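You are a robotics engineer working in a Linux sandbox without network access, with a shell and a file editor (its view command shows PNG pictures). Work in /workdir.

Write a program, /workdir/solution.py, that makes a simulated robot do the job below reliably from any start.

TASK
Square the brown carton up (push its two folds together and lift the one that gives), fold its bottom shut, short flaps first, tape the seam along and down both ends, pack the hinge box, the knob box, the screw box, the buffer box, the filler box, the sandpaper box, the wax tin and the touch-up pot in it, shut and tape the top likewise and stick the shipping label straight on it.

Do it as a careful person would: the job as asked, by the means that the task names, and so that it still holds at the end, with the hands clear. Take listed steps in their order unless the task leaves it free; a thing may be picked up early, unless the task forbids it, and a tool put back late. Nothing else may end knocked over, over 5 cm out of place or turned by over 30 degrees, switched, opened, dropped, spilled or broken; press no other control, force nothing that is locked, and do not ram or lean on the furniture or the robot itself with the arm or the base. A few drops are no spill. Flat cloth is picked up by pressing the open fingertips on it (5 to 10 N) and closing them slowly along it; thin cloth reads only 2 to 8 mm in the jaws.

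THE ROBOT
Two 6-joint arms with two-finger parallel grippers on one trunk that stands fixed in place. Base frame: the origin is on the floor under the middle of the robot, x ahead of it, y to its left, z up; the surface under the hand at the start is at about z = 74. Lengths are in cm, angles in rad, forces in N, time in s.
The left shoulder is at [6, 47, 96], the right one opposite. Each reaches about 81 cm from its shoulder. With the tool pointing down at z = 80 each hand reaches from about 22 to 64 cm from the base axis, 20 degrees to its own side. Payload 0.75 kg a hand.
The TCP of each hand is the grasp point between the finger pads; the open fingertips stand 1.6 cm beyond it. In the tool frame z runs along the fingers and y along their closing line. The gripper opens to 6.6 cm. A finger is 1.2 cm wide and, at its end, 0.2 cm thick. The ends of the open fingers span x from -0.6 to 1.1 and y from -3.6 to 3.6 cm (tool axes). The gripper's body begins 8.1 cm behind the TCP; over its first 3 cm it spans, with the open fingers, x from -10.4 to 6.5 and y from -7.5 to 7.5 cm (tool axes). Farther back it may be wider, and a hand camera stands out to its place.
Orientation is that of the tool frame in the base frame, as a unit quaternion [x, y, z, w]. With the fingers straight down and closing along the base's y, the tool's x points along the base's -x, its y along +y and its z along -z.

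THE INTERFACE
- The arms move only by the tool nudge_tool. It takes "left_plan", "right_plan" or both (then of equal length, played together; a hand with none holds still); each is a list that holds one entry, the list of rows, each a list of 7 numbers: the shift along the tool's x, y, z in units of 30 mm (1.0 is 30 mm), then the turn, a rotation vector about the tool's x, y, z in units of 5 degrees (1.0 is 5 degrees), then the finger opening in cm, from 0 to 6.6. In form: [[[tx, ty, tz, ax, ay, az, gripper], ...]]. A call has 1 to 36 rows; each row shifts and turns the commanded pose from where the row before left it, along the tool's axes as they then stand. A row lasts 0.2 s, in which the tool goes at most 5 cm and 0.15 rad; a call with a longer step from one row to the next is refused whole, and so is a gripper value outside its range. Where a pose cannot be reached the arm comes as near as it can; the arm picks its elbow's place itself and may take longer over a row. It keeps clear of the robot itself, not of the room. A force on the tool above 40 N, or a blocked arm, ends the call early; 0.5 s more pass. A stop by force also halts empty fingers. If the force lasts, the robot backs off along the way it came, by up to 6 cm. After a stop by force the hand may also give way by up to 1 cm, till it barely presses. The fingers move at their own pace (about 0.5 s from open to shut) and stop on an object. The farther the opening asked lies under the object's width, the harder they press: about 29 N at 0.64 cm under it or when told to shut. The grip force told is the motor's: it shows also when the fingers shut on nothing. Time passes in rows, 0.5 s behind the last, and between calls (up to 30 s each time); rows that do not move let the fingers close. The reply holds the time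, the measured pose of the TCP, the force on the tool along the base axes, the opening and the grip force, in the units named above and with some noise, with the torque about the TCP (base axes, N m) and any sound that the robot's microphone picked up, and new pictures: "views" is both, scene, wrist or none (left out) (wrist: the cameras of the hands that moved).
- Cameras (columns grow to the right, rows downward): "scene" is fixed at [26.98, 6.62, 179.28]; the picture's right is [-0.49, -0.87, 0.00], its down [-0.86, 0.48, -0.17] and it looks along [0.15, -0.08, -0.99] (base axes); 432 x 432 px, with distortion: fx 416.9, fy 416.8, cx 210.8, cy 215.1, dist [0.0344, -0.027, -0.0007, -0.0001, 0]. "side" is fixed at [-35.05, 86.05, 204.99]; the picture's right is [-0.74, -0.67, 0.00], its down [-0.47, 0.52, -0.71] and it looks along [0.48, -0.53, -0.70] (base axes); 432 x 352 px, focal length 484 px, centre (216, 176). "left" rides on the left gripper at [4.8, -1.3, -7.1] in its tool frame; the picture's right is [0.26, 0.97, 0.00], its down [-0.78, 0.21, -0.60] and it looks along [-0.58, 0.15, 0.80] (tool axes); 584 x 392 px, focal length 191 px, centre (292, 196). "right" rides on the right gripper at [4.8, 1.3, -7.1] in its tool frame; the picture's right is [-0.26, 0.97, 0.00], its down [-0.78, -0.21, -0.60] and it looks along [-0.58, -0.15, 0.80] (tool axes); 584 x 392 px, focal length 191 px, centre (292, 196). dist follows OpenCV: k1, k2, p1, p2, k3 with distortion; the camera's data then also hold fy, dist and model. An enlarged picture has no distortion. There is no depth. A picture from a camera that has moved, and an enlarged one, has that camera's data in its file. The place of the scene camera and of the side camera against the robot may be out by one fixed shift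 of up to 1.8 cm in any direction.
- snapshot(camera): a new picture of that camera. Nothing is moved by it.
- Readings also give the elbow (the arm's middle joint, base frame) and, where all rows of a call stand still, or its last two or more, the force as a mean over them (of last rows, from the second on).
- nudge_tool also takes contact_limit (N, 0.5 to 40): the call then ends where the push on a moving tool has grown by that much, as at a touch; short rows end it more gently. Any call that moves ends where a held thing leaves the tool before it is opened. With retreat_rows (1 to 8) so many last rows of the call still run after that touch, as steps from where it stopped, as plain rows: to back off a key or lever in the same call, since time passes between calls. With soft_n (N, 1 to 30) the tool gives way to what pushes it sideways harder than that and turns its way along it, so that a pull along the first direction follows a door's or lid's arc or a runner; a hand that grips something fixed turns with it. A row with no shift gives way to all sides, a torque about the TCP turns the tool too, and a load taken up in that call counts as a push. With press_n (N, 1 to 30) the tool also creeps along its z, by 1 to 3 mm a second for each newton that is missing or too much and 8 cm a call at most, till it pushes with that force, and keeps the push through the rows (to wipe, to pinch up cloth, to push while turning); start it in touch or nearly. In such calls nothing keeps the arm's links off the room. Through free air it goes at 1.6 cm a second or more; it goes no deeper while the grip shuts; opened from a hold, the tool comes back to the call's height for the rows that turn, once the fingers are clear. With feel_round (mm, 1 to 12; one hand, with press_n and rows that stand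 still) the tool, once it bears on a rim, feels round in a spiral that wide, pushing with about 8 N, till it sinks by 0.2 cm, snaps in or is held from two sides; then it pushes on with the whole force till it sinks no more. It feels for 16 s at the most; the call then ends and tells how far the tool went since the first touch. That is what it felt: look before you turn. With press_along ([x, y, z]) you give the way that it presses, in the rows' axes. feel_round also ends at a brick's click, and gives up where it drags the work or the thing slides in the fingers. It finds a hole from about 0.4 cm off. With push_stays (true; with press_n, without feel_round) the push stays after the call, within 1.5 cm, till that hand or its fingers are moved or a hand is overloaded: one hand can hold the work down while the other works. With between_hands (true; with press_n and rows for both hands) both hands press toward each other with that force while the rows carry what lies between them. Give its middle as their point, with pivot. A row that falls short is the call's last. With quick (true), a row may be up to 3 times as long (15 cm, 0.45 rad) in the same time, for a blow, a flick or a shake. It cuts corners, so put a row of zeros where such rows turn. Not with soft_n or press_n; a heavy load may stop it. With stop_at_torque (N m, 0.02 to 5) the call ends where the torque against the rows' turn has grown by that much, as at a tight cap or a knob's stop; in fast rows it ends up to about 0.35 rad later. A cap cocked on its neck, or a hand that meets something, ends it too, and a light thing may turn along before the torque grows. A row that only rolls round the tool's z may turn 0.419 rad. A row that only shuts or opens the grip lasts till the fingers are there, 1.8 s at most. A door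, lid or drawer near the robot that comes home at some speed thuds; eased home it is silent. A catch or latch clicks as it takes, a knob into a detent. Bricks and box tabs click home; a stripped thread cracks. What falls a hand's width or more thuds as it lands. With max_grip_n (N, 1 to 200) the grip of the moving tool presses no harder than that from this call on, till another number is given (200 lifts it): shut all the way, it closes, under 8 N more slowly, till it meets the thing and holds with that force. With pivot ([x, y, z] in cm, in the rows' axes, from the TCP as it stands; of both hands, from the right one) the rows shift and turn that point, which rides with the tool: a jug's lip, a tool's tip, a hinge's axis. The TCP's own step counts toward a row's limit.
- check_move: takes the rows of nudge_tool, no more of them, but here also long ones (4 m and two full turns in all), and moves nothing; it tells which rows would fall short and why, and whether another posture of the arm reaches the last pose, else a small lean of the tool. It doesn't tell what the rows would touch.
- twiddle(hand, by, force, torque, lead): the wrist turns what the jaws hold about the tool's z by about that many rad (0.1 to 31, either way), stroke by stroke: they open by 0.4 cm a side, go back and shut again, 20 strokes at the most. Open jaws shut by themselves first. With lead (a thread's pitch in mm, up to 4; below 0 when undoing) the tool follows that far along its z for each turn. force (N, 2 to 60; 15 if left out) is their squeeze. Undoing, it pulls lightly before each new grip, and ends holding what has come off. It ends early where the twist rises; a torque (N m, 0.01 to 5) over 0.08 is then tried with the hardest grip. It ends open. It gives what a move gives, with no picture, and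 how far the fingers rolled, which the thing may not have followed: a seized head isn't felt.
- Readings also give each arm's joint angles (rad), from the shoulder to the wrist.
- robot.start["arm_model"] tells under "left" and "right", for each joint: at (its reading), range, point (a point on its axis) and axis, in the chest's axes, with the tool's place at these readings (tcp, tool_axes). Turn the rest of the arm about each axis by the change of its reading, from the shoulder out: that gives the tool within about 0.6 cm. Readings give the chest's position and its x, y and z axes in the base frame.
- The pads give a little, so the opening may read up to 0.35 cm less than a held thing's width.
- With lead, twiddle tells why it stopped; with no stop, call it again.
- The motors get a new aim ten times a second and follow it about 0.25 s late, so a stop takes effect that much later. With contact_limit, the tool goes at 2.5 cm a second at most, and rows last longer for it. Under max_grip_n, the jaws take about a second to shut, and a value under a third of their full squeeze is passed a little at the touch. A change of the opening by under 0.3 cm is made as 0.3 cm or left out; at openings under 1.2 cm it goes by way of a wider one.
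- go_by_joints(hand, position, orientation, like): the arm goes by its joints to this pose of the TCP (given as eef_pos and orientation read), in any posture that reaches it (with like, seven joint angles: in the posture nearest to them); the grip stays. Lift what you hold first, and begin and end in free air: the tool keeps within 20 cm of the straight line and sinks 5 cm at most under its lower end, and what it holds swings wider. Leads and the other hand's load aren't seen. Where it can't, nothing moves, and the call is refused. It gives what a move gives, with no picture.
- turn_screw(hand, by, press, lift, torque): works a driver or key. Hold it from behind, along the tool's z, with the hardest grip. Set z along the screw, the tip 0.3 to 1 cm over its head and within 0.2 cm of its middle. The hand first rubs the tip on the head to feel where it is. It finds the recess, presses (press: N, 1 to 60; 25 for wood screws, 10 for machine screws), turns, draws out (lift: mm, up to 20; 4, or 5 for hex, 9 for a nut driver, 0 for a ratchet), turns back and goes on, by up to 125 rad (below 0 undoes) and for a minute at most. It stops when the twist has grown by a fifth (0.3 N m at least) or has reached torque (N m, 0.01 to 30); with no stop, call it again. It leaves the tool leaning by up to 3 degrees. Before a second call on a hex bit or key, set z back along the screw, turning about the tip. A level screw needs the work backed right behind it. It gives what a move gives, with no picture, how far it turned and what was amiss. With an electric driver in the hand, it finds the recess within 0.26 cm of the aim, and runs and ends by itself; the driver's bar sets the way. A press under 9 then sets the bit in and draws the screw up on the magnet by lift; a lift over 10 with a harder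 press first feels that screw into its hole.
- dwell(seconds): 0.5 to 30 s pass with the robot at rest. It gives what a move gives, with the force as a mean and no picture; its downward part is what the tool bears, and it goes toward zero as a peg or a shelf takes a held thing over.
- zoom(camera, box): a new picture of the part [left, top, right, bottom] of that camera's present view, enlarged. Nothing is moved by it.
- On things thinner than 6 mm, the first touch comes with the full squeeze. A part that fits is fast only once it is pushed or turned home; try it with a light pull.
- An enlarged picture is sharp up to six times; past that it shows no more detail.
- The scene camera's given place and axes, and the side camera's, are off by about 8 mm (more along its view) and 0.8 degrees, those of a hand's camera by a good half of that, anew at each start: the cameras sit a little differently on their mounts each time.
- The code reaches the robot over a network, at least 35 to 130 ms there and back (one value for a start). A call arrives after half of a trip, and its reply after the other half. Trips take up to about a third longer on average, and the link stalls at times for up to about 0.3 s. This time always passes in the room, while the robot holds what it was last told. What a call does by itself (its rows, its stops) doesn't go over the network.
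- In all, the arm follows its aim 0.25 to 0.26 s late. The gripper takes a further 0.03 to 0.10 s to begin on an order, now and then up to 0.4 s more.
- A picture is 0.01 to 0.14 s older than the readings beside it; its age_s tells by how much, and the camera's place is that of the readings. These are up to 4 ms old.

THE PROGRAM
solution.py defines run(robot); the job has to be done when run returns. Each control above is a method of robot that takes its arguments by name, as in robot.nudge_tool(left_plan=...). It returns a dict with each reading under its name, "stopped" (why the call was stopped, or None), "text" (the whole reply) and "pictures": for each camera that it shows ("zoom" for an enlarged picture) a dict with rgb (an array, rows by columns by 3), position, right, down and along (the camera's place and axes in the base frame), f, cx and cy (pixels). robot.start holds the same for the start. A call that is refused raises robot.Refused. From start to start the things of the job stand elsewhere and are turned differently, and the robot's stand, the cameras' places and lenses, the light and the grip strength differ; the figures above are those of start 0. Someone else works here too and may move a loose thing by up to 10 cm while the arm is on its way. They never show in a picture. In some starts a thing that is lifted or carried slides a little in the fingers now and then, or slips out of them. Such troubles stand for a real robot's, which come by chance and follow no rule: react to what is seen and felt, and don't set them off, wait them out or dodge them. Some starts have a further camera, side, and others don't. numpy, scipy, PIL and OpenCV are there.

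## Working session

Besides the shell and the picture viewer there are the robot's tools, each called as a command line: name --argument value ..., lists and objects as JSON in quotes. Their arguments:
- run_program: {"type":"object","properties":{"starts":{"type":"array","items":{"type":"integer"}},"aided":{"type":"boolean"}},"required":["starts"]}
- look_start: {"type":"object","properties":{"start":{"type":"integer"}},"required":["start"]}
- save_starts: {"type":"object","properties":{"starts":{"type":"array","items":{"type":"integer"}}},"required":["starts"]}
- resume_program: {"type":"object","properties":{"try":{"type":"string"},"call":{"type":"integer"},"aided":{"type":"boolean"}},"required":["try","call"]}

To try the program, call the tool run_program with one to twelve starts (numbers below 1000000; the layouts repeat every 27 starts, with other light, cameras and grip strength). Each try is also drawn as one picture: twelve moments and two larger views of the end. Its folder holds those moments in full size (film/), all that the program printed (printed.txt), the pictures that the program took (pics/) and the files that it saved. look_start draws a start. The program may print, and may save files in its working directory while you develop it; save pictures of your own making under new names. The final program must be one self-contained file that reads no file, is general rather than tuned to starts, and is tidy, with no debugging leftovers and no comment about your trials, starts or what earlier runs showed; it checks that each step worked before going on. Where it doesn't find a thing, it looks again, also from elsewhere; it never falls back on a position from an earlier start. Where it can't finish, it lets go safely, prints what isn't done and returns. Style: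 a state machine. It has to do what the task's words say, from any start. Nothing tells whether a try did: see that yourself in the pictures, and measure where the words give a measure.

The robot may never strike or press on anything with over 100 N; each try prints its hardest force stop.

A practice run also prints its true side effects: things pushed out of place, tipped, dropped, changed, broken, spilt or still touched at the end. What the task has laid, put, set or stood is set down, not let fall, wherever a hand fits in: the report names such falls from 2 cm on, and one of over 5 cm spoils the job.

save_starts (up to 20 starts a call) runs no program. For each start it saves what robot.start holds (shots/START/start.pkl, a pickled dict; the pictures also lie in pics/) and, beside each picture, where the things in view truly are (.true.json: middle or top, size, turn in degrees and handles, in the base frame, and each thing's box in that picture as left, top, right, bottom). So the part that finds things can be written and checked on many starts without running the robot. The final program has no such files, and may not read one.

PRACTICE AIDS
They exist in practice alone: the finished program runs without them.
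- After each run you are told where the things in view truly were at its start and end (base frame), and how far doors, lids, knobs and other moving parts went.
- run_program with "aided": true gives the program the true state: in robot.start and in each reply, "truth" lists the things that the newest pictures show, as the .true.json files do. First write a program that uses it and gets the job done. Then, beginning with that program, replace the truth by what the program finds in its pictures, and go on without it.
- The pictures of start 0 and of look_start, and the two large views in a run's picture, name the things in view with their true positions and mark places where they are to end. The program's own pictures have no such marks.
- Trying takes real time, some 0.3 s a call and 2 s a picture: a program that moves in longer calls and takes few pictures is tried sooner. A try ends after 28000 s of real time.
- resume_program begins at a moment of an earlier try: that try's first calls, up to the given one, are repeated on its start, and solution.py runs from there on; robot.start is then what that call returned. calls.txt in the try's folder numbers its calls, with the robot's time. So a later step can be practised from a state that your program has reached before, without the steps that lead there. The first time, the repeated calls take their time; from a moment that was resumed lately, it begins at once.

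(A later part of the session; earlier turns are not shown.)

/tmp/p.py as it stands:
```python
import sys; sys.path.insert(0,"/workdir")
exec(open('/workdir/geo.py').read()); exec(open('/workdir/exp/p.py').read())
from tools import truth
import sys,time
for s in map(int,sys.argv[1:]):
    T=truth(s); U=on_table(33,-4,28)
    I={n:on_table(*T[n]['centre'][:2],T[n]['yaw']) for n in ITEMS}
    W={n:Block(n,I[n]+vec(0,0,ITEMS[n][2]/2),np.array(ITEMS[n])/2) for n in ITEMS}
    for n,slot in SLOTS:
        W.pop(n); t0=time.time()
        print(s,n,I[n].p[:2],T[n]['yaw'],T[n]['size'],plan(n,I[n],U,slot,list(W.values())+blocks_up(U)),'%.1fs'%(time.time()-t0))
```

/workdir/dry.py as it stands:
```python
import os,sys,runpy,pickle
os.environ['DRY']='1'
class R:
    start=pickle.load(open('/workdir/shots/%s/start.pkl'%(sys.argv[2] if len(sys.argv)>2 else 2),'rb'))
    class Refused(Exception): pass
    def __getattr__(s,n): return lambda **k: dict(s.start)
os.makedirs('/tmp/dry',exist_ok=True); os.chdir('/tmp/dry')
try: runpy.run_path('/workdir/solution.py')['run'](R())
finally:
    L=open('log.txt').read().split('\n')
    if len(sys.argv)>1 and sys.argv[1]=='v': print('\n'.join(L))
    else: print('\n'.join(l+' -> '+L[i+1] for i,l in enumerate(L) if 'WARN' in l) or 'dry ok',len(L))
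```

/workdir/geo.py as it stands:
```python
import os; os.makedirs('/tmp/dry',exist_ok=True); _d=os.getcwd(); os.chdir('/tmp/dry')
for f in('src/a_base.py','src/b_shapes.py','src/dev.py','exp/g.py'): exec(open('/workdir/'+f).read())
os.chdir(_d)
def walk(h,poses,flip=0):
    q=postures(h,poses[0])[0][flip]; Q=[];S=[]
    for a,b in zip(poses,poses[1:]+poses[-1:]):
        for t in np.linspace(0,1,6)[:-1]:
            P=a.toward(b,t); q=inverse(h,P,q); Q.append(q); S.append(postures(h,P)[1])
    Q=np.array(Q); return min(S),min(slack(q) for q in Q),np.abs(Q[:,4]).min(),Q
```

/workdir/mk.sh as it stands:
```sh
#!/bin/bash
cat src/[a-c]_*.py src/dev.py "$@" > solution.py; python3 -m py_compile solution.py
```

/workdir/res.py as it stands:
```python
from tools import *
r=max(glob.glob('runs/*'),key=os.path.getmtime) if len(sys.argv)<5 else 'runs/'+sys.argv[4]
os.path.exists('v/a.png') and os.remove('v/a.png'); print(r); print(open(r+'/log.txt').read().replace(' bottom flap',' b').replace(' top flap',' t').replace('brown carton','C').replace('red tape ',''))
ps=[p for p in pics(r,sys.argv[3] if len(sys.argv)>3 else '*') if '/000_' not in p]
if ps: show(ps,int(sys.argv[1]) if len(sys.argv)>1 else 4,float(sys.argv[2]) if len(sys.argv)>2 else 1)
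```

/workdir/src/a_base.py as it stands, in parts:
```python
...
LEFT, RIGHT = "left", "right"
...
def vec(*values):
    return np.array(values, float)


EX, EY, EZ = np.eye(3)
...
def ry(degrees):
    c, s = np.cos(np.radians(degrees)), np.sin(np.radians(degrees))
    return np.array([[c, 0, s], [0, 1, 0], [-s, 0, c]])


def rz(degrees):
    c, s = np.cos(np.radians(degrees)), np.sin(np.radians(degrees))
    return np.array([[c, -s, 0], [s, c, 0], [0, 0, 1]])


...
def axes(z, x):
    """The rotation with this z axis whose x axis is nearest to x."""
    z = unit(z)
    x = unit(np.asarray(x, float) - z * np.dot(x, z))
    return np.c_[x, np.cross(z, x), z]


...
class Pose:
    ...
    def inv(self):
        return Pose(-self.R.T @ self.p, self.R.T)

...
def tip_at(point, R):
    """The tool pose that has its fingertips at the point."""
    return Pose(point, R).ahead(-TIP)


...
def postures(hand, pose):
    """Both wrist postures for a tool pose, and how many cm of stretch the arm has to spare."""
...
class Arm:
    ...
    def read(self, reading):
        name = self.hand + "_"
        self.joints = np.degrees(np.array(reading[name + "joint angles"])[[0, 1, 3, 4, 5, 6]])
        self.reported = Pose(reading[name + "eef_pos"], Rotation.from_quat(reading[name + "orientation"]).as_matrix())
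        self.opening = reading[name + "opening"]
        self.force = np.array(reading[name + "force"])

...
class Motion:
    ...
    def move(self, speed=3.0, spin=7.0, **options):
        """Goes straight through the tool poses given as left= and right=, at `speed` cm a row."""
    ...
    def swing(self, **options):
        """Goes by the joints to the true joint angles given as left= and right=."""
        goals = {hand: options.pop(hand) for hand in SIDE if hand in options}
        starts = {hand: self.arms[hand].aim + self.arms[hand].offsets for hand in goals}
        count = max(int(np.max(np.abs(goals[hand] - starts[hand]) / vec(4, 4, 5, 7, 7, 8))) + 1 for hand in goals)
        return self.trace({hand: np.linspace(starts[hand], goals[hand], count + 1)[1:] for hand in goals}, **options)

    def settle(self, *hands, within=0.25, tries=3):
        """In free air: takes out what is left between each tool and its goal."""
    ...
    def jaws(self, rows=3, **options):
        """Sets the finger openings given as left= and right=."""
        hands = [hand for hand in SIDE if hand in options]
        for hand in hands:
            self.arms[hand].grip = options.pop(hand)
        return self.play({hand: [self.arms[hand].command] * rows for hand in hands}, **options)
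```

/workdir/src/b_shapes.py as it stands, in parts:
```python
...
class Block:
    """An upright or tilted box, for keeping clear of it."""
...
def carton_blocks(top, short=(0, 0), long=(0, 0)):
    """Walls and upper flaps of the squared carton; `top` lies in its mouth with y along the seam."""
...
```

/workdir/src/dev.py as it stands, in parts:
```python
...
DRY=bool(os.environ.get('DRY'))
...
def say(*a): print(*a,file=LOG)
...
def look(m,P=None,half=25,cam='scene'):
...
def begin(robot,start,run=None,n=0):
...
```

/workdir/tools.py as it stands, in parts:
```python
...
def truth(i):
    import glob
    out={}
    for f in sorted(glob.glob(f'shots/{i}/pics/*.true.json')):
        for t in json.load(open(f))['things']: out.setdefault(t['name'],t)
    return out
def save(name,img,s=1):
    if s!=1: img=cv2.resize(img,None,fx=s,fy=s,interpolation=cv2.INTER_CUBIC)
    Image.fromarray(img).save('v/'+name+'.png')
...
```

resume_program --try "068_start2" --call 382 --aided true

```text
start 2: the program ran to its end; ended at 835 s after 19 calls; force stops 0; side effects: none; picture: runs/069_start2/film.png
truly, at the start (base frame, cm): brown carton middle [41.0, -3.5, 74.2], turned -90.0 degrees; hinge box middle [37.1, 13.9, 75.8], turned -92.0 degrees; brown carton inside top [36.5, -3.5, 82.8], turned -90.0 degrees; knob box middle [27.5, 25.7, 76.0], turned 158.0 degrees; screw box middle [65.2, 21.4, 75.4], turned -83.0 degrees; buffer box middle [35.7, 29.5, 75.1], turned -169.0 degrees; filler box middle [52.3, 16.1, 75.1], turned -78.0 degrees; sandpaper box middle [47.8, 30.5, 75.2], turned -45.0 degrees; wax tin middle [61.5, -5.5, 75.3], turned -15.0 degrees; touch-up pot middle [36.5, 22.1, 76.0], turned -11.0 degrees; shipping label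 middle [65.5, -28.0, 81.5], turned -90.0 degrees; brown carton back bottom flap middle [31.6, -20.5, 75.2], turned to 0.0 degrees (shut 90.0, open 0.0); brown carton front bottom flap middle [31.6, -3.5, 74.2], turned to 0.0 degrees (shut 90.0, open 0.0); end rail middle [39.0, 42.5, 84.3], turned -90.0 degrees; brown carton left bottom flap middle [32.0, 0.0, 74.9], turned to 0.0 degrees (shut 90.0, open 0.0); brown carton back wall middle [41.0, -20.5, 75.2], turned to 178.0 degrees (shut 90.0, open 0.0)
truly, at the end (base frame, cm): brown carton middle [40.4, -0.7, 79.2], turned -37.0 degrees; shipping label middle [65.5, -28.0, 81.5], turned -90.0 degrees; label feeder middle [68.1, -28.0, 77.7], turned -90.0 degrees; brown carton right wall middle [45.1, -15.1, 79.2], turned to 88.9 degrees (shut 90.0, open 0.0); red tape gun middle [45.9, -45.0, 76.9], turned 10.0 degrees; brown carton right top flap middle [41.6, -12.5, 83.9], turned to 90.0 degrees (shut 90.0, open 0.0); brown carton left top flap middle [29.1, -2.9, 83.9], turned to 90.0 degrees (shut 90.0, open 0.0); brown carton front top flap middle [37.8, -4.2, 84.3], turned to 90.3 degrees (shut 90.0, open 0.0); brown carton left wall middle [25.6, -0.4, 79.2], turned to 88.9 degrees (shut 90.0, open 0.0); brown carton back top flap middle [32.8, -11.3, 84.3], turned to 90.2 degrees (shut 90.0, open 0.0); brown carton back wall middle [30.2, -14.8, 79.2], turned to 91.1 degrees (shut 90.0, open 0.0); brown carton back bottom flap middle [32.8, -11.3, 74.2], turned to 90.0 degrees (shut 90.0, open 0.0); end rail middle [39.0, 42.5, 84.3], turned -87.0 degrees; pin hinge middle [30.5, 39.7, 76.0], turned -90.0 degrees; middle rail middle [45.5, 42.5, 84.3], turned -90.0 degrees; end rail middle [52.0,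 42.5, 84.3], turned -90.0 degrees
truly, parts that move: brown carton back bottom flap turns from 90 (shut) to 0 (open) degrees: 0 at the start, 0 to 90 on the way, 90 at the end; brown carton front bottom flap turns from 90 (shut) to 0 (open) degrees: 0 at the start, 0 to 0 on the way, 0 at the end; brown carton left bottom flap turns from 90 (shut) to 0 (open) degrees: 0 at the start, 0 to 0 on the way, 0 at the end; brown carton back wall turns from 90 (shut) to 0 (open) degrees: 178 at the start, 91.1 to 178 on the way, 91.1 at the end; brown carton back top flap turns from 90 (shut) to 0 (open) degrees: 50.9 at the start, 50.9 to 90.3 on the way, 90.2 at the end; brown carton front top flap turns from 90 (shut) to 0 (open) degrees: 50 at the start, 50 to 90.3 on the way, 90.3 at the end; brown carton left top flap turns from 90 (shut) to 0 (open) degrees: 88.2 at the start, 88.2 to 90.1 on the way, 90 at the end; brown carton right top flap turns from 90 (shut) to 0 (open) degrees: 88.3 at the start, 88.3 to 90.1 on the way, 90 at the end
```

```bash
cd /workdir && python res.py 3 .8 | cut -c1-400
```

```text
runs/069_start2
383 794.8  l tip [33.5 12.8 96.3] err [-0.2 -0.2 0.1] F [7 -4 0] g 6.61 r tip [53.9 -20. 106.9] err [-0.2 -0.2 -0.8] F [-8 -3 -8] g 2.20
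385 806.2  r tip [37. -49.5 94.3] err [-0.1 -0. -0.4] F [7 -1 -5] g 2.20
386 811.3  r tip [41.2 -48. 74.9] err [0. 0.4 0.1] F [-1 -2 6] g 2.18
    back b 90 | back t 90 | back wall 91 | front t 90 | left t 90 | left wall 89 | right t 90 | right wall 89 C [40.4, -0.7, 79.2] yaw -37.0 tilt 90 gun [45.9, -45.0, 76.9] yaw 10.0 tilt 0
388 812.9  r tip [41.1 -48. 74.6] err [-0.1 0.4 -0.1] F [-1 0 2] g 4.99 left_mean force: [3.28, -2.24, -1.17] right_mean force: [-0.73, -0.36, 2.83]
389 814.5  r tip [41. -48.2 89.5] err [-0.1 0.3 -0.3] F [1 -1 -4] g 4.99
    back b 90 | back t 90 | back wall 91 | front t 90 | left t 90 | left wall 89 | right t 90 | right wall 89 C [40.4, -0.7, 79.2] yaw -37.0 tilt 90 gun [45.9, -45.0, 76.9] yaw 10.0 tilt 0
    back b 90 | back t 90 | back wall 91 | front t 90 | left t 90 | left wall 89 | right t 90 | right wall 89 C [40.4, -0.7, 79.2] yaw -37.0 tilt 90 gun [45.9, -45.0, 76.9] yaw 10.0 tilt 0
   carton [35.22 -7.57 84.2 ] 53.0
    back b 90 | back t 90 | back wall 91 | front t 90 | left t 90 | left wall 89 | right t 90 | right wall 89 C [40.4, -0.7, 79.2] yaw -37.0 tilt 90 gun [45.9, -45.0, 76.9] yaw 10.0 tilt 0
    back b 90 | back t 90 | back wall 91 | front t 90 | left t 90 | left wall 89 | right t 90 | right wall 89 C [40.4, -0.7, 79.2] yaw -37.0 tilt 90 gun [45.9, -45.0, 76.9] yaw 10.0 tilt 0
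395 829.0  r tip [56.5 -27.6 90.8] err [0. 0.4 0.3] F [1 2 3] g 3.98
396 830.0  r tip [56.3 -27.9 90.3] err [-0.2 0.1 -0.2] F [0 2 2] g 3.98
398 832.4  r tip [57.5 -27.5 82.7] err [-0. 0.4 0.2] F [2 0 3] g 3.98
399 833.4  r tip [57.5 -27.7 82.7] err [-0. 0.3 0.2] F [0 1 2] g 3.98
400 834.4  r tip [57.5 -28. 82.5] err [-0. 0. 0.] F [0 0 2] g 3.98
{'name': 'shipping label', 'centre': [65.5, -28.0, 81.5], 'size': [7.6, 11.4, 0.0], 'yaw': -90.0, 'tilt': 0, 'foot_top_z': [81.4, 81.6], 'n': 401} {'name': 'label feeder', 'centre': [68.1, -28.0, 77.7], 'size': [12.0, 11.8, 7.5], 'yaw': -90.0, 'tilt': 0, 'foot_top_z': [74.0, 81.5], 'n': 401}
```

View /workdir/v/a.png

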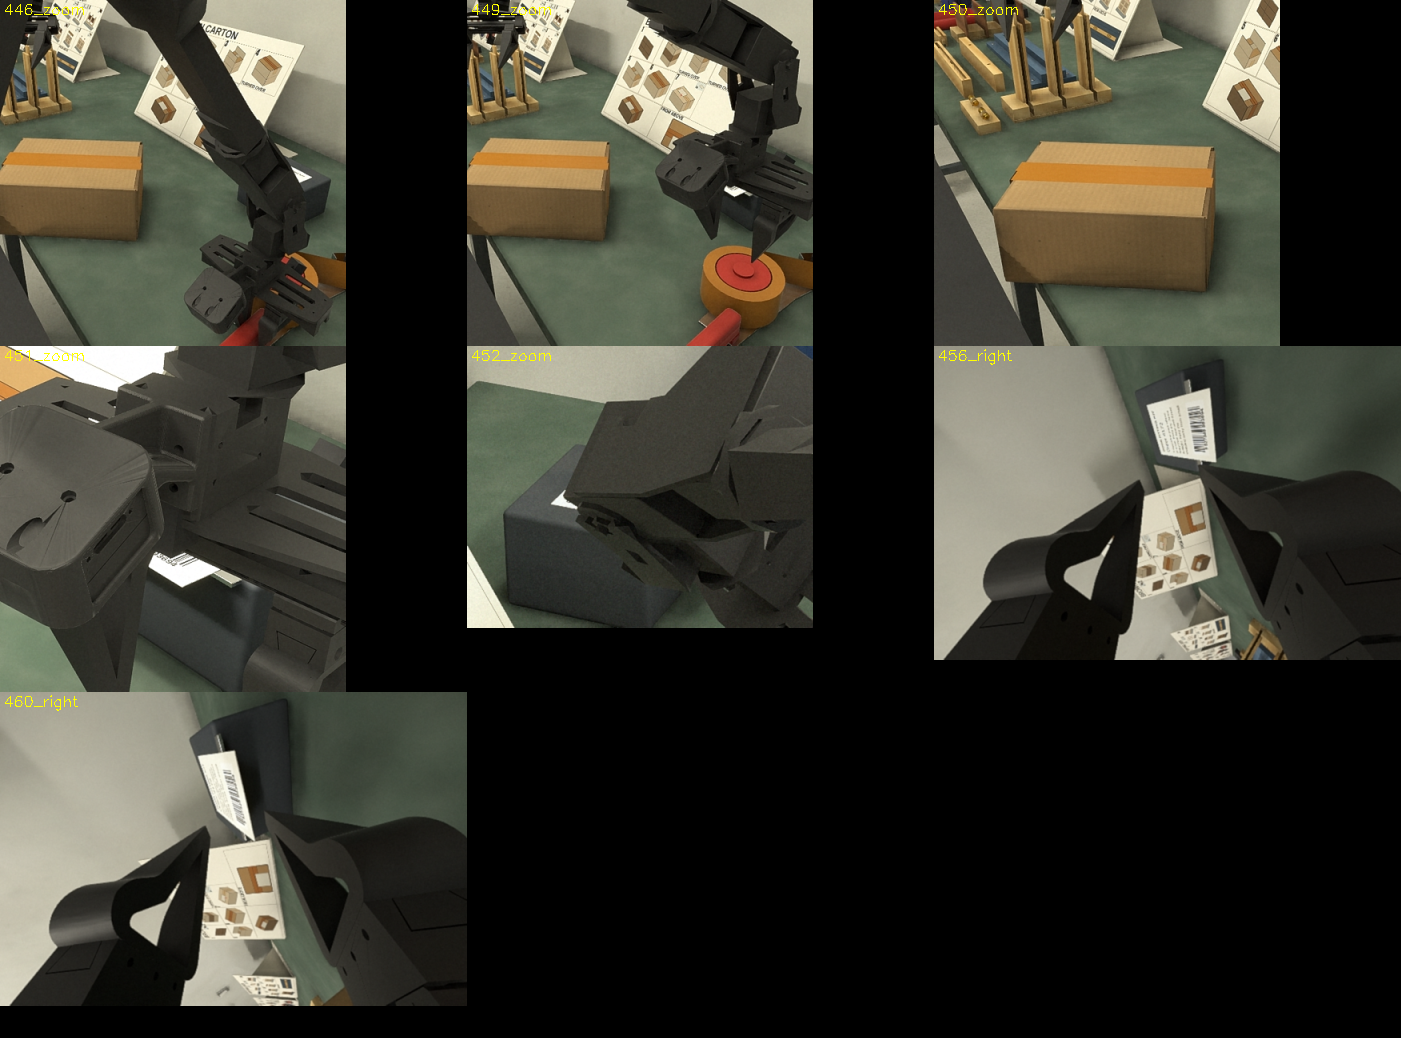

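```bash
cd /workdir && python - <<'EOF'
from tools import *
im=np.array(Image.open('runs/069_start2/film.png').convert('RGB')); print(im.shape)
h=im.shape[0]
save('a',im[int(h*.45):])
a=np.array(Image.open('runs/068_start2/pics/395_zoom.png').convert('RGB')); print(a.shape)
save('b',a[0:230,140:400],4)
EOF
ls runs/069_start2/film
```

```text
(1000, 1280, 3)
(432, 432, 3)
00_712s.png
01_712s.png
02_752s.png
03_752s.png
04_752s.png
05_752s.png
06_795s.png
07_795s.png
08_795s.png
09_795s.png
10_835s.png
11_835s.png
```

View /workdir/v/a.png

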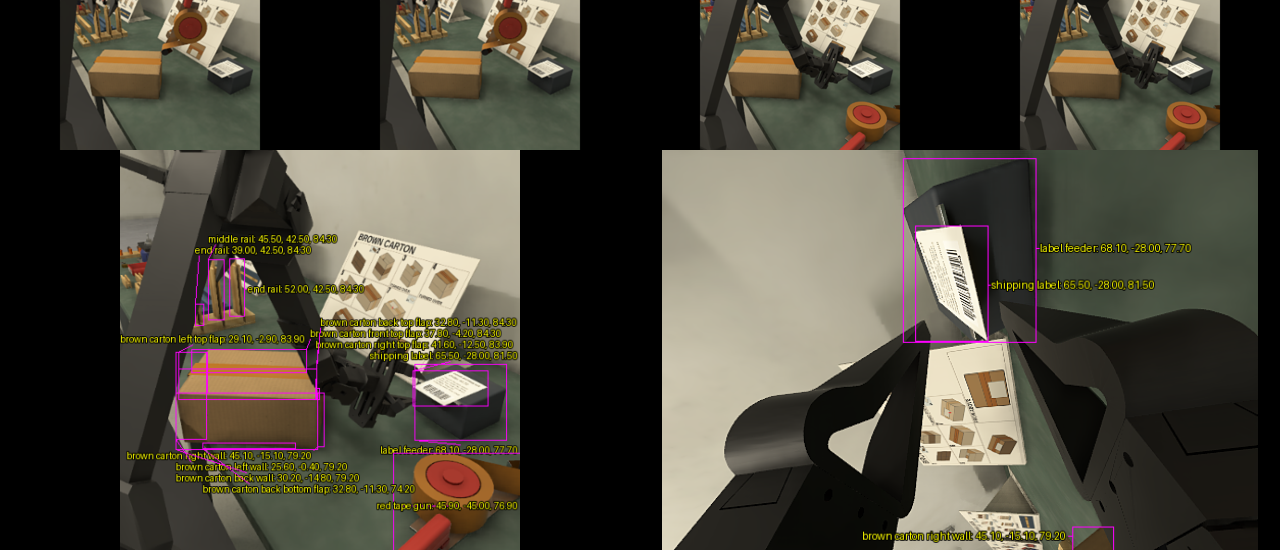

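View /workdir/v/b.png

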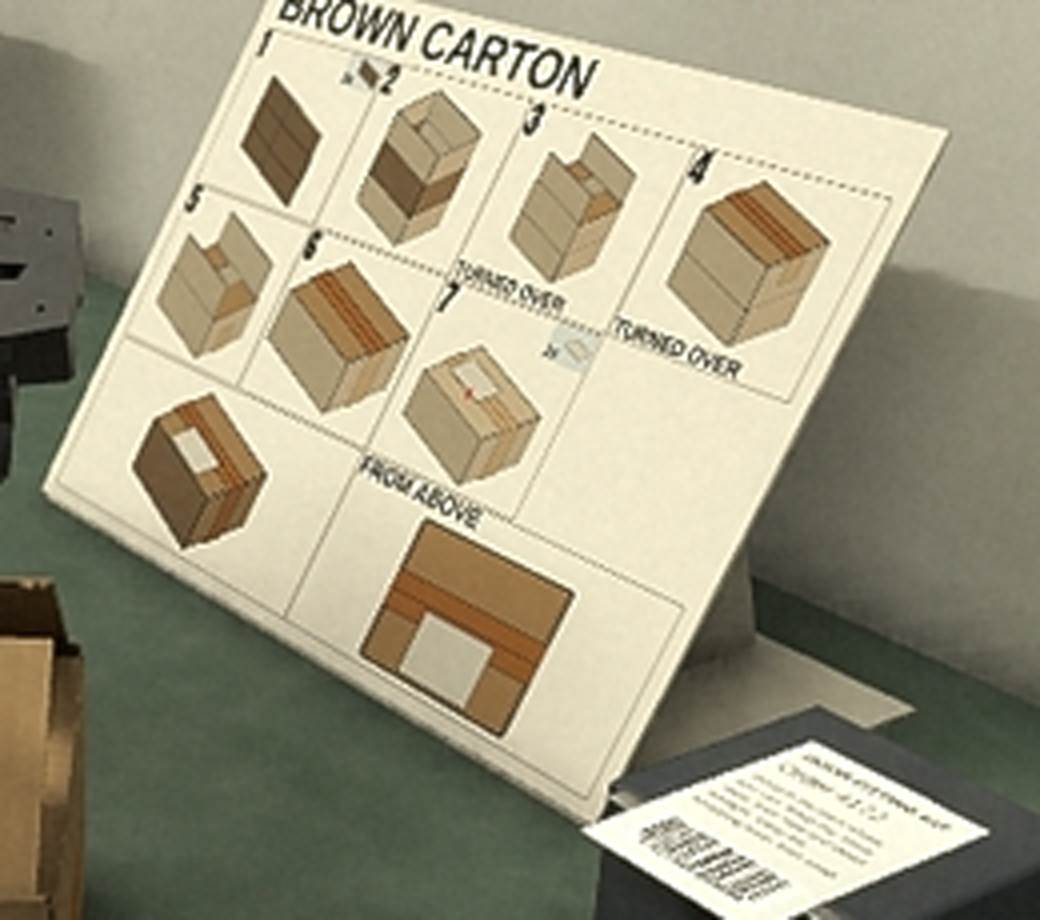

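```bash
cd /workdir && cat > exp/e31.py <<'EOF'
def run(robot):
    m,L,R=begin(robot,2,'069_start2',401)
    C=Pose((35.22,-7.57,84.2),rz(53)); c=C.p
    B=Pose((65.5,-28,81.5),rz(0)); D=-15
    def T(p): return ry(p)@axes(EX,-EY)
    def pinch(p,back=0,z=0): return B@tip_at(vec(-5.7+1.5,0,z)-back*rz(D)[:,0],rz(D)@T(p))
    def see(P,h=14):
        look(m,P,h)
        if not DRY: t=m.robot.truth['shipping label']; say('   label',t['centre'],t['yaw'],t['tilt'],t['foot_top_z'],t['n'])
    m.world=carton_blocks(C,(90,90),(90,90))+[Block('feeder',B+vec(2.6,0,-3.75),(5.9,6,3.75))]
    R.grip=2.5
    m.move(right=pinch(15,3.5)); m.settle(RIGHT)
    m.move(right=pinch(15),speed=1); see(B.p)
    m.jaws(right=0,rows=4); see(B.p)
    m.move(right=pinch(15,0,1.5),speed=.6,free=False); see(B.p)
    m.move(right=pinch(10,1,5),speed=1,free=False); see(B.p)
    m.move(right=pinch(10,4,12),speed=1.5,free=False); see(B.p+vec(-4,0,8))
    if not DRY: m.robot.snapshot(camera=RIGHT)
    Q=C@Pose((3.8,0,.3),rz(90))
    def lay(p,z): return Q@tip_at(vec(-5.7+1.5,0,z),rz(D)@T(p))
    m.move(right=[lay(15,12)],speed=2,free=False); m.settle(RIGHT); see(c+vec(0,0,6),18)
    if not DRY: m.robot.snapshot(camera=RIGHT)
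    if DRY: m.move(right=lay(25,0))
EOF
./mk.sh exp/g.py exp/p.py exp/e31.py && python dry.py v | cut -c1-260
```

```text
  WARN right housing/flap long -1 0.1 at 1/3; right housing/flap long +1 0.2 at 1/3; right wrist/flap long -1 -0.1 at 2/3; right housing/wall short -1 -0.1 at 2/3; right housing/flap short -1 0.1 at 1/3; right wrist/wall short -1 -0.0 at 2/3; right wrist/flap 
402 r tip [ 57.9 -27.1  81.5] q [  39   45  105 -115   59   62]
  WARN right wrist/wall short -1 -0.1 at 1/4; right wrist/flap short -1 -0.1 at 2/4; right wrist/wall long -1 -0.1 at 1/4; right wrist/flap long -1 -0.1 at 1/4
403 r tip [ 61.3 -28.   81.5] q [  35   47   99 -117   56   59]
404 r tip [ 61.3 -28.   81.5] q [  35   47   99 -117   56   59]
  WARN right wrist/wall short -1 0.6 at 0/3; right wrist/flap short -1 0.4 at 0/3; right wrist/wall long -1 0.5 at 0/3; right wrist/flap long -1 0.1 at 0/3
405 r tip [ 61.3 -28.   83. ] q [  35   45  100 -116   55   57]
406 r tip [ 60.3 -27.7  86.5] q [  36   41  103 -117   60   58]
407 r tip [ 57.4 -27.   93.5] q [  40   29  108 -111   59   50]
  WARN right slack -113 at 20/21 q=[  26.   45.   67. -288.   95.  156.]
408 r tip [40.9 -7.1 96.5] q [  26   45   67 -288   95  156]
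  WARN right slack -122 at 3/4 q=[  28.   53.   69. -297.   85.  147.]; right finger/flap short -1 0.1 at 3/4; right finger/flap long -1 0.1 at 3/4; right finger/flap long +1 -0.1 at 3/4
409 r tip [40.9 -7.1 84.5] q [  28   53   69 -297   85  147]
```

```bash
cd /workdir && python - <<'EOF'
s=open('exp/e31.py').read()
s=s.replace("D=-15","D=20").replace("Pose((3.8,0,.3),rz(90))","Pose((3.8,0,.3),rz(-90))")
s=s.replace("    m.move(right=pinch(15,3.5)); m.settle(RIGHT)","""    m.move(right=R.goal+vec(-3,-3,12))
    m.swing(right=postures(RIGHT,pinch(15,3.5,10))[0][1]); say(R.q)
    m.move(right=pinch(15,3.5)); m.settle(RIGHT)""").replace("axes(EX,-EY)","axes(EX,EY)")
open('exp/e31.py','w').write(s)
EOF
./mk.sh exp/g.py exp/p.py exp/e31.py && python dry.py v | cut -c1-260;  sed -i 's/axes(EX,EY)/axes(EX,-EY)/' exp/e31.py; ./mk.sh exp/g.py exp/p.py exp/e31.py && python dry.py v | cut -c1-260
```

```text
402 r tip [ 54.5 -31.   94.5] q [  29   11  123 -119   30   46]
  WARN right singular 1
403 r tip [ 58.  -29.2  91.5] q [ 18  22 123  -3 -40  92]
[ 18.22  21.96 122.75  -2.69 -39.74  91.61]
404 r tip [ 58.  -29.2  81.5] q [ 18  40 120  -2 -55  91]
405 r tip [ 61.3 -28.   81.5] q [ 18  42 112  -2 -49  91]
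406 r tip [ 61.3 -28.   81.5] q [ 18  42 112  -2 -49  91]
407 r tip [ 61.3 -28.   83. ] q [ 18  40 113  -2 -48  91]
408 r tip [ 60.4 -28.3  86.5] q [ 18  36 117  -2 -53  91]
409 r tip [ 57.5 -29.4  93.5] q [ 18  21 125  -3 -45  91]
410 r tip [34.2 -2.  96.5] q [ 81  42  73 107 -91  25]
  WARN right finger/flap short +1 0.1 at 3/4; right finger/flap long -1 0.0 at 3/4; right finger/flap long +1 -0.1 at 3/4
411 r tip [34.2 -2.  84.5] q [ 79  50  74 114 -81  34]

402 r tip [ 54.5 -31.   94.5] q [  29   11  123 -119   30   46]
  WARN right singular 1
403 r tip [ 58.  -29.2  91.5] q [ 18  22 123  -3 -40 -88]
[ 18.22  21.96 122.75  -2.69 -39.74 -88.39]
404 r tip [ 58.  -29.2  81.5] q [ 18  40 120  -2 -55 -89]
405 r tip [ 61.3 -28.   81.5] q [ 18  42 112  -2 -49 -89]
406 r tip [ 61.3 -28.   81.5] q [ 18  42 112  -2 -49 -89]
407 r tip [ 61.3 -28.   83. ] q [ 18  40 113  -2 -48 -89]
408 r tip [ 60.4 -28.3  86.5] q [ 18  36 117  -2 -53 -89]
409 r tip [ 57.5 -29.4  93.5] q [ 18  21 125  -3 -45 -89]
410 r tip [34.2 -2.  96.5] q [  81   42   73  107  -91 -155]
  WARN right finger/flap short +1 0.1 at 3/4; right finger/flap long -1 0.0 at 3/4; right finger/flap long +1 -0.1 at 3/4
411 r tip [34.2 -2.  84.5] q [  79   50   74  114  -81 -146]
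```

```bash
cd /workdir && sed -i 's/axes(EX,-EY)/axes(EX,EY)/' exp/e31.py; ./mk.sh exp/g.py exp/p.py exp/e31.py
```

```text
(no output)
```

resume_program --try "069_start2" --call 401 --aided true

```text
start 2: the program ran to its end; ended at 861 s after 19 calls; force stops 0; side effects: kit label is still touched; picture: runs/070_start2/film.png
truly, at the start (base frame, cm): brown carton middle [41.0, -3.5, 74.2], turned -90.0 degrees; hinge box middle [37.1, 13.9, 75.8], turned -92.0 degrees; brown carton inside top [36.5, -3.5, 82.8], turned -90.0 degrees; knob box middle [27.5, 25.7, 76.0], turned 158.0 degrees; screw box middle [65.2, 21.4, 75.4], turned -83.0 degrees; buffer box middle [35.7, 29.5, 75.1], turned -169.0 degrees; filler box middle [52.3, 16.1, 75.1], turned -78.0 degrees; sandpaper box middle [47.8, 30.5, 75.2], turned -45.0 degrees; wax tin middle [61.5, -5.5, 75.3], turned -15.0 degrees; touch-up pot middle [36.5, 22.1, 76.0], turned -11.0 degrees; shipping label middle [65.5, -28.0, 81.5], turned -90.0 degrees; brown carton back bottom flap middle [31.6, -20.5, 75.2], turned to 0.0 degrees (shut 90.0, open 0.0); brown carton front bottom flap middle [31.6, -3.5, 74.2], turned to 0.0 degrees (shut 90.0, open 0.0); end rail middle [39.0, 42.5, 84.3], turned -90.0 degrees; brown carton left bottom flap middle [32.0, 0.0, 74.9], turned to 0.0 degrees (shut 90.0, open 0.0); brown carton back wall middle [41.0, -20.5, 75.2], turned to 178.0 degrees (shut 90.0, open 0.0)
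truly, at the end (base frame, cm): brown carton middle [40.4, -0.7, 79.2], turned -37.0 degrees; shipping label middle [36.5, -4.2, 94.8], turned -125.0 degrees; brown carton left top flap middle [29.1, -2.9, 83.9], turned to 90.0 degrees (shut 90.0, open 0.0); brown carton front top flap middle [37.8, -4.2, 84.3], turned to 90.3 degrees (shut 90.0, open 0.0); brown carton back top flap middle [32.8, -11.3, 84.3], turned to 90.2 degrees (shut 90.0, open 0.0); brown carton left wall middle [25.6, -0.4, 79.2], turned to 88.9 degrees (shut 90.0, open 0.0); brown carton right top flap middle [41.6, -12.5, 83.9], turned to 90.0 degrees (shut 90.0, open 0.0); brown carton back wall middle [30.2, -14.8, 79.2], turned to 91.1 degrees (shut 90.0, open 0.0); brown carton back bottom flap middle [32.8, -11.3, 74.2], turned to 90.0 degrees (shut 90.0, open 0.0); brown carton right wall middle [45.1, -15.1, 79.2], turned to 88.9 degrees (shut 90.0, open 0.0); end rail middle [39.0, 42.5, 84.3], turned -87.0 degrees; pin hinge middle [30.5, 39.7, 76.0], turned -90.0 degrees; middle rail middle [45.5, 42.5, 84.3], turned -90.0 degrees; end rail middle [52.0, 42.5, 84.3], turned -90.0 degrees; hinge block middle [30.5, 43.5, 75.0], turned -90.0 degrees; rail rack middle [45.5, 42.5, 75.4], turned -90.0 degrees
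truly, parts that move: brown carton back bottom flap turns from 90 (shut) to 0 (open) degrees: 0 at the start, 0 to 90 on the way, 90 at the end; brown carton front bottom flap turns from 90 (shut) to 0 (open) degrees: 0 at the start, 0 to 0 on the way, 0 at the end; brown carton left bottom flap turns from 90 (shut) to 0 (open) degrees: 0 at the start, 0 to 0 on the way, 0 at the end; brown carton back wall turns from 90 (shut) to 0 (open) degrees: 178 at the start, 91.1 to 178 on the way, 91.1 at the end; brown carton front top flap turns from 90 (shut) to 0 (open) degrees: 90.3 at the start, 90.3 to 90.3 on the way, 90.3 at the end; brown carton right top flap turns from 90 (shut) to 0 (open) degrees: 90 at the start, 90 to 90 on the way, 90 at the end; brown carton left top flap turns from 90 (shut) to 0 (open) degrees: 90 at the start, 90 to 90 on the way, 90 at the end; brown carton back top flap turns from 90 (shut) to 0 (open) degrees: 90.2 at the start, 90.2 to 90.2 on the way, 90.2 at the end
```

```bash
cd /workdir && python res.py 4 .7 | grep -v "left wall" | cut -c1-300
```

```text
runs/070_start2
402 836.4  r tip [54.5 -30.9 94.5] err [-0. 0.1 -0. ] F [4 4 -3] g 2.48
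  WARN right singular 1
403 844.1  r tip [57.9 -28.9 91.4] err [-0.1 0.3 -0.1] F [-5 -2 2] g 2.48
[ 18.31  21.88 122.7   -3.61 -39.21  93.16]
404 845.6  r tip [57.7 -29. 81.5] err [-0.3 0.1 -0. ] F [-5 0 4] g 2.48
405 846.6  r tip [58.1 -29.2 81.6] err [0.1 -0. 0.1] F [-5 -2 4] g 2.48
406 848.1  r tip [61.3 -27.9 81.2] err [-0. 0.1 -0.3] F [-6 -2 3] g 2.48
   label [65.5, -28.0, 81.5] -90.0 0 [81.4, 81.6] 407
408 849.9  r tip [61.4 -27.8 81.2] err [0.1 0.2 -0.3] F [-12 -4 7] g 0.14 left_mean force: [1.23, -0.93, -0.56] right_mean force: [-10.72, -4.01, 5.82]
   label [65.5, -28.0, 81.8] -90.0 0 [81.5, 82.1] 409
410 851.4  r tip [61.4 -27.8 83.2] err [0.1 0.2 0.2] F [5 2 -5] g 0.04
   label [65.4, -27.8, 82.9] -89.0 15 [81.5, 84.3] 411
412 853.0  r tip [60.6 -28.1 86.8] err [0.2 0.2 0.3] F [6 2 -5] g 0.04
   label [64.2, -28.3, 85.6] -89.0 25 [83.4, 87.8] 413
414 855.0  r tip [57.6 -29.1 93.5] err [0. 0.3 -0. ] F [5 3 -5] g 0.04
   label [61.1, -29.3, 92.1] -88.0 26 [89.9, 94.4] 415
417 859.7  r tip [34.3 -2.2 96.6] err [0.1 -0.2 0. ] F [-1 -10 0] g 0.04
418 860.8  r tip [34.2 -2. 96.5] err [0.1 0. -0. ] F [-1 -9 1] g 0.04
   label [36.5, -4.2, 94.8] -125.0 31 [92.0, 97.7] 419
```

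View /workdir/v/a.png

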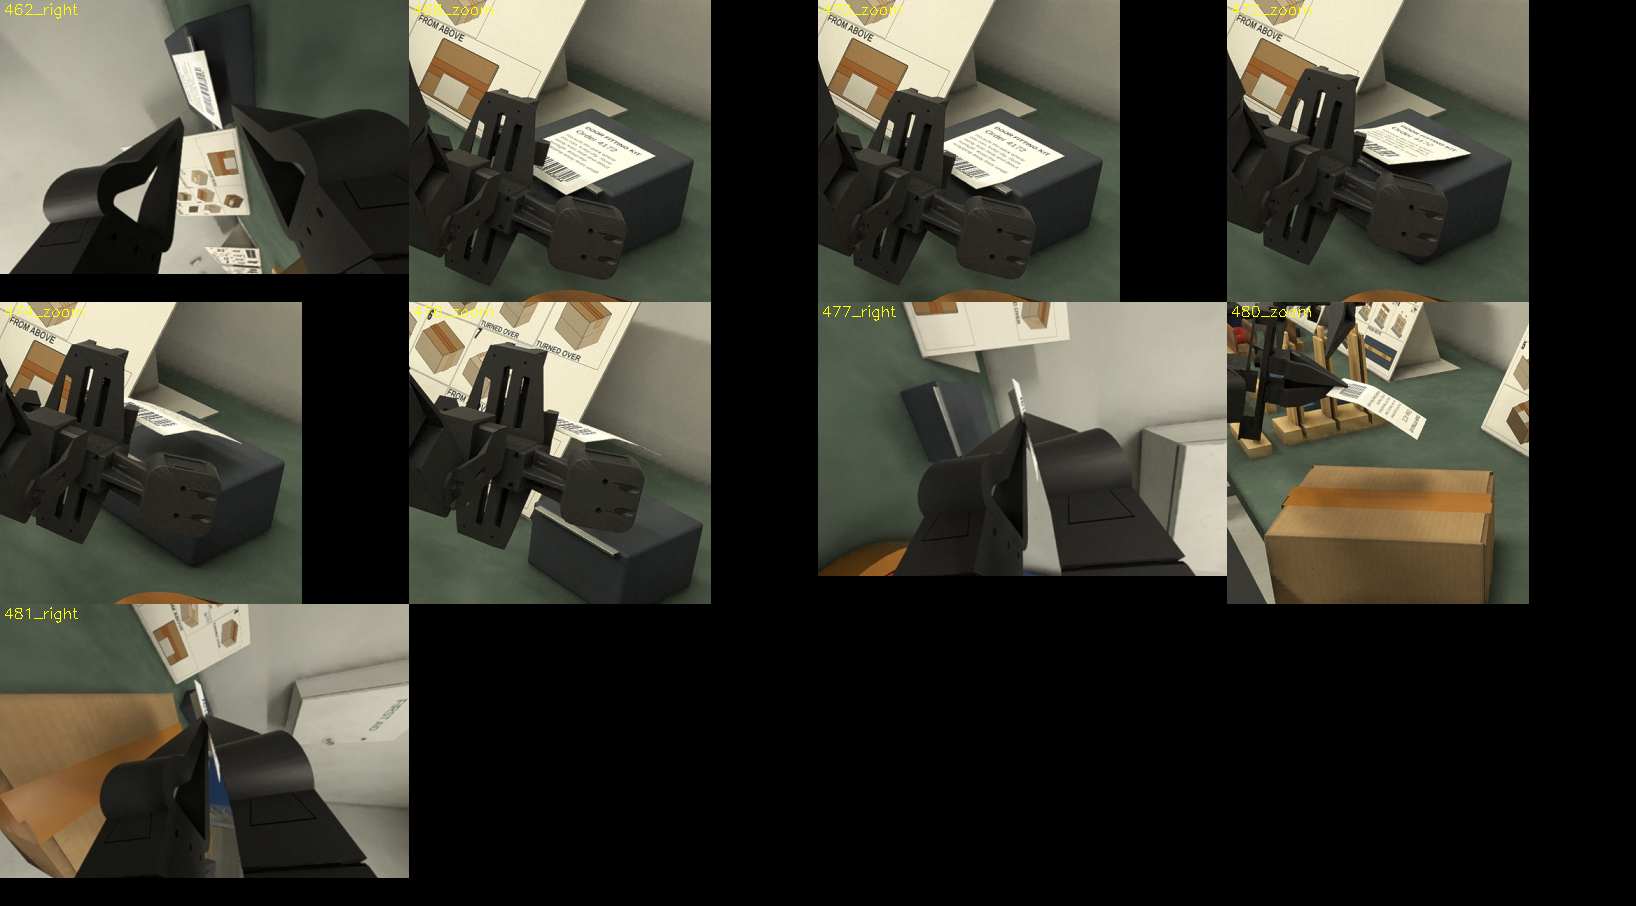

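```bash
cd /workdir && cat > exp/e32.py <<'EOF'
def run(robot):
    m,L,R=begin(robot,2,'070_start2',420)
    C=Pose((35.22,-7.57,84.2),rz(53)); c=C.p
    D=20
    def T(p): return ry(p)@axes(EX,EY)
    def see(P=c,h=13):
        look(m,P,h)
        if not DRY: t=m.robot.truth['shipping label']; say('   label',C.inv()@t['centre'],t['yaw'],t['tilt'],t['foot_top_z'],t['n'])
    m.world=carton_blocks(C,(90,90),(90,90))
    Q=C@Pose((3.8,0,.3),rz(-90))
    def lay(p,z,x=0): return Q@tip_at(vec(-5.7+1.5+x,0,z),rz(D)@T(p))
    m.move(right=[lay(15,6,1.2),lay(15,4.3,1.2)],speed=1.2,free=False); see()
    m.move(right=[lay(17,3,.55),lay(21,1.5,.1),lay(25,.4,0)],speed=.6,spin=3,free=False); see()
    m.move(right=[lay(21,1.5,.1),lay(17,3,.55)],speed=.6,spin=3,free=False); see()
    m.move(right=[lay(21,1.5,.1),lay(25,.5,0)],speed=.6,spin=3,free=False); see()
    R.grip=1.4; m.strict=False
    m.move(right=[lay(25,1.1,0)]*3,free=False); see()
    m.move(right=[lay(25,1.1,-2)],speed=.5,free=False); see()
    m.move(right=[lay(25,2.5,-6),lay(25,10,-8)],speed=1.5,free=False); see()
EOF
./mk.sh exp/g.py exp/p.py exp/e32.py && python dry.py v | cut -c1-260
```

```text
  WARN right rail/wall short +1 0.1 at 7/8; right rail/flap short +1 0.4 at 7/8; right rail/flap long -1 0.3 at 6/8
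421 r tip [35.1 -2.7 88.8] q [ 80  49  76 106 -87  35]
  WARN right rail/wall short +1 0.4 at 1/8; right rail/flap short +1 0.4 at 0/8; right rail/flap long -1 0.2 at 0/8; right finger/flap short +1 0.5 at 7/8; right finger/flap long -1 0.4 at 7/8; right finger/flap long +1 0.2 at 7/8
422 r tip [34.2 -2.  84.9] q [ 79  50  74 114 -81  34]
  WARN right rail/wall short +1 0.6 at 4/5
423 r tip [34.6 -2.3 87.5] q [ 80  50  75 108 -86  35]
  WARN right finger/flap long -1 0.5 at 4/5; right finger/flap long +1 0.3 at 4/5
424 r tip [34.2 -2.  85. ] q [ 79  50  74 114 -81  34]
  WARN right finger/flap long -1 0.5 at 0/3; right finger/flap long +1 0.3 at 0/3
425 r tip [34.2 -2.  85.6] q [ 79  49  75 114 -82  33]
  WARN right finger/flap long -1 0.5 at 2/4; right finger/flap long +1 0.3 at 2/4
426 r tip [32.6 -0.8 85.6] q [ 81  50  71 116 -84  32]
427 r tip [27.8  2.8 94.5] q [ 87  49  56 118 -96  19]
```

resume_program --try "070_start2" --call 420 --aided true

```text
start 2: the program ran to its end; ended at 875 s after 14 calls; force stops 0; side effects: none; picture: runs/071_start2/film.png
truly, at the start (base frame, cm): brown carton middle [41.0, -3.5, 74.2], turned -90.0 degrees; hinge box middle [37.1, 13.9, 75.8], turned -92.0 degrees; brown carton inside top [36.5, -3.5, 82.8], turned -90.0 degrees; knob box middle [27.5, 25.7, 76.0], turned 158.0 degrees; screw box middle [65.2, 21.4, 75.4], turned -83.0 degrees; buffer box middle [35.7, 29.5, 75.1], turned -169.0 degrees; filler box middle [52.3, 16.1, 75.1], turned -78.0 degrees; sandpaper box middle [47.8, 30.5, 75.2], turned -45.0 degrees; wax tin middle [61.5, -5.5, 75.3], turned -15.0 degrees; touch-up pot middle [36.5, 22.1, 76.0], turned -11.0 degrees; shipping label middle [65.5, -28.0, 81.5],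 turned -90.0 degrees; brown carton back bottom flap middle [31.6, -20.5, 75.2], turned to 0.0 degrees (shut 90.0, open 0.0); brown carton front bottom flap middle [31.6, -3.5, 74.2], turned to 0.0 degrees (shut 90.0, open 0.0); end rail middle [39.0, 42.5, 84.3], turned -90.0 degrees; brown carton left bottom flap middle [32.0, 0.0, 74.9], turned to 0.0 degrees (shut 90.0, open 0.0); brown carton back wall middle [41.0, -20.5, 75.2], turned to 178.0 degrees (shut 90.0, open 0.0)
truly, at the end (base frame, cm): brown carton middle [40.4, -0.7, 79.2], turned -37.0 degrees; shipping label middle [36.8, -4.1, 84.5], turned -127.0 degrees; brown carton left top flap middle [29.1, -2.9, 83.9], turned to 90.0 degrees (shut 90.0, open 0.0); brown carton left wall middle [25.6, -0.4, 79.2], turned to 88.9 degrees (shut 90.0, open 0.0); brown carton front top flap middle [37.8, -4.2, 84.3], turned to 90.2 degrees (shut 90.0, open 0.0); brown carton back top flap middle [32.8, -11.3, 84.3], turned to 90.1 degrees (shut 90.0, open 0.0); brown carton back wall middle [30.2, -14.8, 79.2], turned to 91.1 degrees (shut 90.0, open 0.0); brown carton right top flap middle [41.6, -12.5, 83.9], turned to 90.0 degrees (shut 90.0, open 0.0); brown carton back bottom flap middle [32.8, -11.3, 74.2], turned to 90.0 degrees (shut 90.0, open 0.0); brown carton right wall middle [45.1, -15.1, 79.2], turned to 88.9 degrees (shut 90.0, open 0.0); end rail middle [39.0, 42.5, 84.3], turned -87.0 degrees; middle rail middle [45.5, 42.5, 84.3], turned -90.0 degrees; pin hinge middle [30.5, 39.7, 76.0], turned -90.0 degrees; end rail middle [52.0, 42.5, 84.3], turned -90.0 degrees; hinge block middle [30.5, 43.5, 75.0], turned -90.0 degrees; rail rack middle [45.5, 42.5, 75.4], turned -90.0 degrees
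truly, parts that move: brown carton back bottom flap turns from 90 (shut) to 0 (open) degrees: 0 at the start, 0 to 90 on the way, 90 at the end; brown carton front bottom flap turns from 90 (shut) to 0 (open) degrees: 0 at the start, 0 to 0 on the way, 0 at the end; brown carton left bottom flap turns from 90 (shut) to 0 (open) degrees: 0 at the start, 0 to 0 on the way, 0 at the end; brown carton back wall turns from 90 (shut) to 0 (open) degrees: 178 at the start, 91.1 to 178 on the way, 91.1 at the end; brown carton right wall turns from 90 (shut) to 0 (open) degrees: 88.9 at the start, 88.9 to 88.9 on the way, 88.9 at the end; brown carton right top flap turns from 90 (shut) to 0 (open) degrees: 90 at the start, 90 to 90 on the way, 90 at the end; brown carton left top flap turns from 90 (shut) to 0 (open) degrees: 90 at the start, 90 to 90 on the way, 90 at the end; brown carton front top flap turns from 90 (shut) to 0 (open) degrees: 90.3 at the start, 90.2 to 90.3 on the way, 90.2 at the end
```

```bash
cd /workdir && python res.py 4 .8 '*zoom' | grep -v "left wall" | cut -c1-300
```

```text
runs/071_start2
421 863.3  r tip [35.3 -2.5 89.1] err [0.2 0.2 0.3] F [-2 -1 2] g 0.04
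   label [ 3.78 -0.25  3.2 ] -125.0 31 [84.6, 90.2] 422
423 865.7  r tip [34.2 -1.6 85.6] err [0.1 0.4 0.7] F [1 8 -4] g 0.04
   label [3.98 0.65 1.6 ] -124.0 10 [84.5, 87.1] 424
425 867.6  r tip [34.8 -2.3 88.1] err [0.2 0.1 0.6] F [2 10 -4] g 0.04
   label [3.68 0.05 2.7 ] -125.0 27 [84.5, 89.4] 426
427 869.4  r tip [34.3 -1.8 85.3] err [0.1 0.2 0.3] F [0 3 -4] g 0.04
   label [3.88 0.45 1.5 ] -124.0 8 [84.5, 86.9] 428
429 870.9  r tip [34.4 -1.9 86.1] err [0.2 0.2 0.4] F [2 9 -4] g 1.42 left_mean force: [0.74, -0.44, -0.5] right_mean force: [2.36, 9.29, -3.76]
   label [3.7  0.69 1.3 ] -127.0 11 [84.4, 86.6] 430
431 872.5  r tip [32.8 -0.8 85.8] err [0.2 -0. 0.2] F [-1 -9 2] g 1.42
   label [3.72 0.83 0.3 ] -127.0 2 [84.4, 84.6] 432
433 875.0  r tip [27.8 2.9 95. ] err [-0. 0.1 0.5] F [0 0 -3] g 1.42
   label [3.72 0.83 0.3 ] -127.0 2 [84.4, 84.6] 434
```

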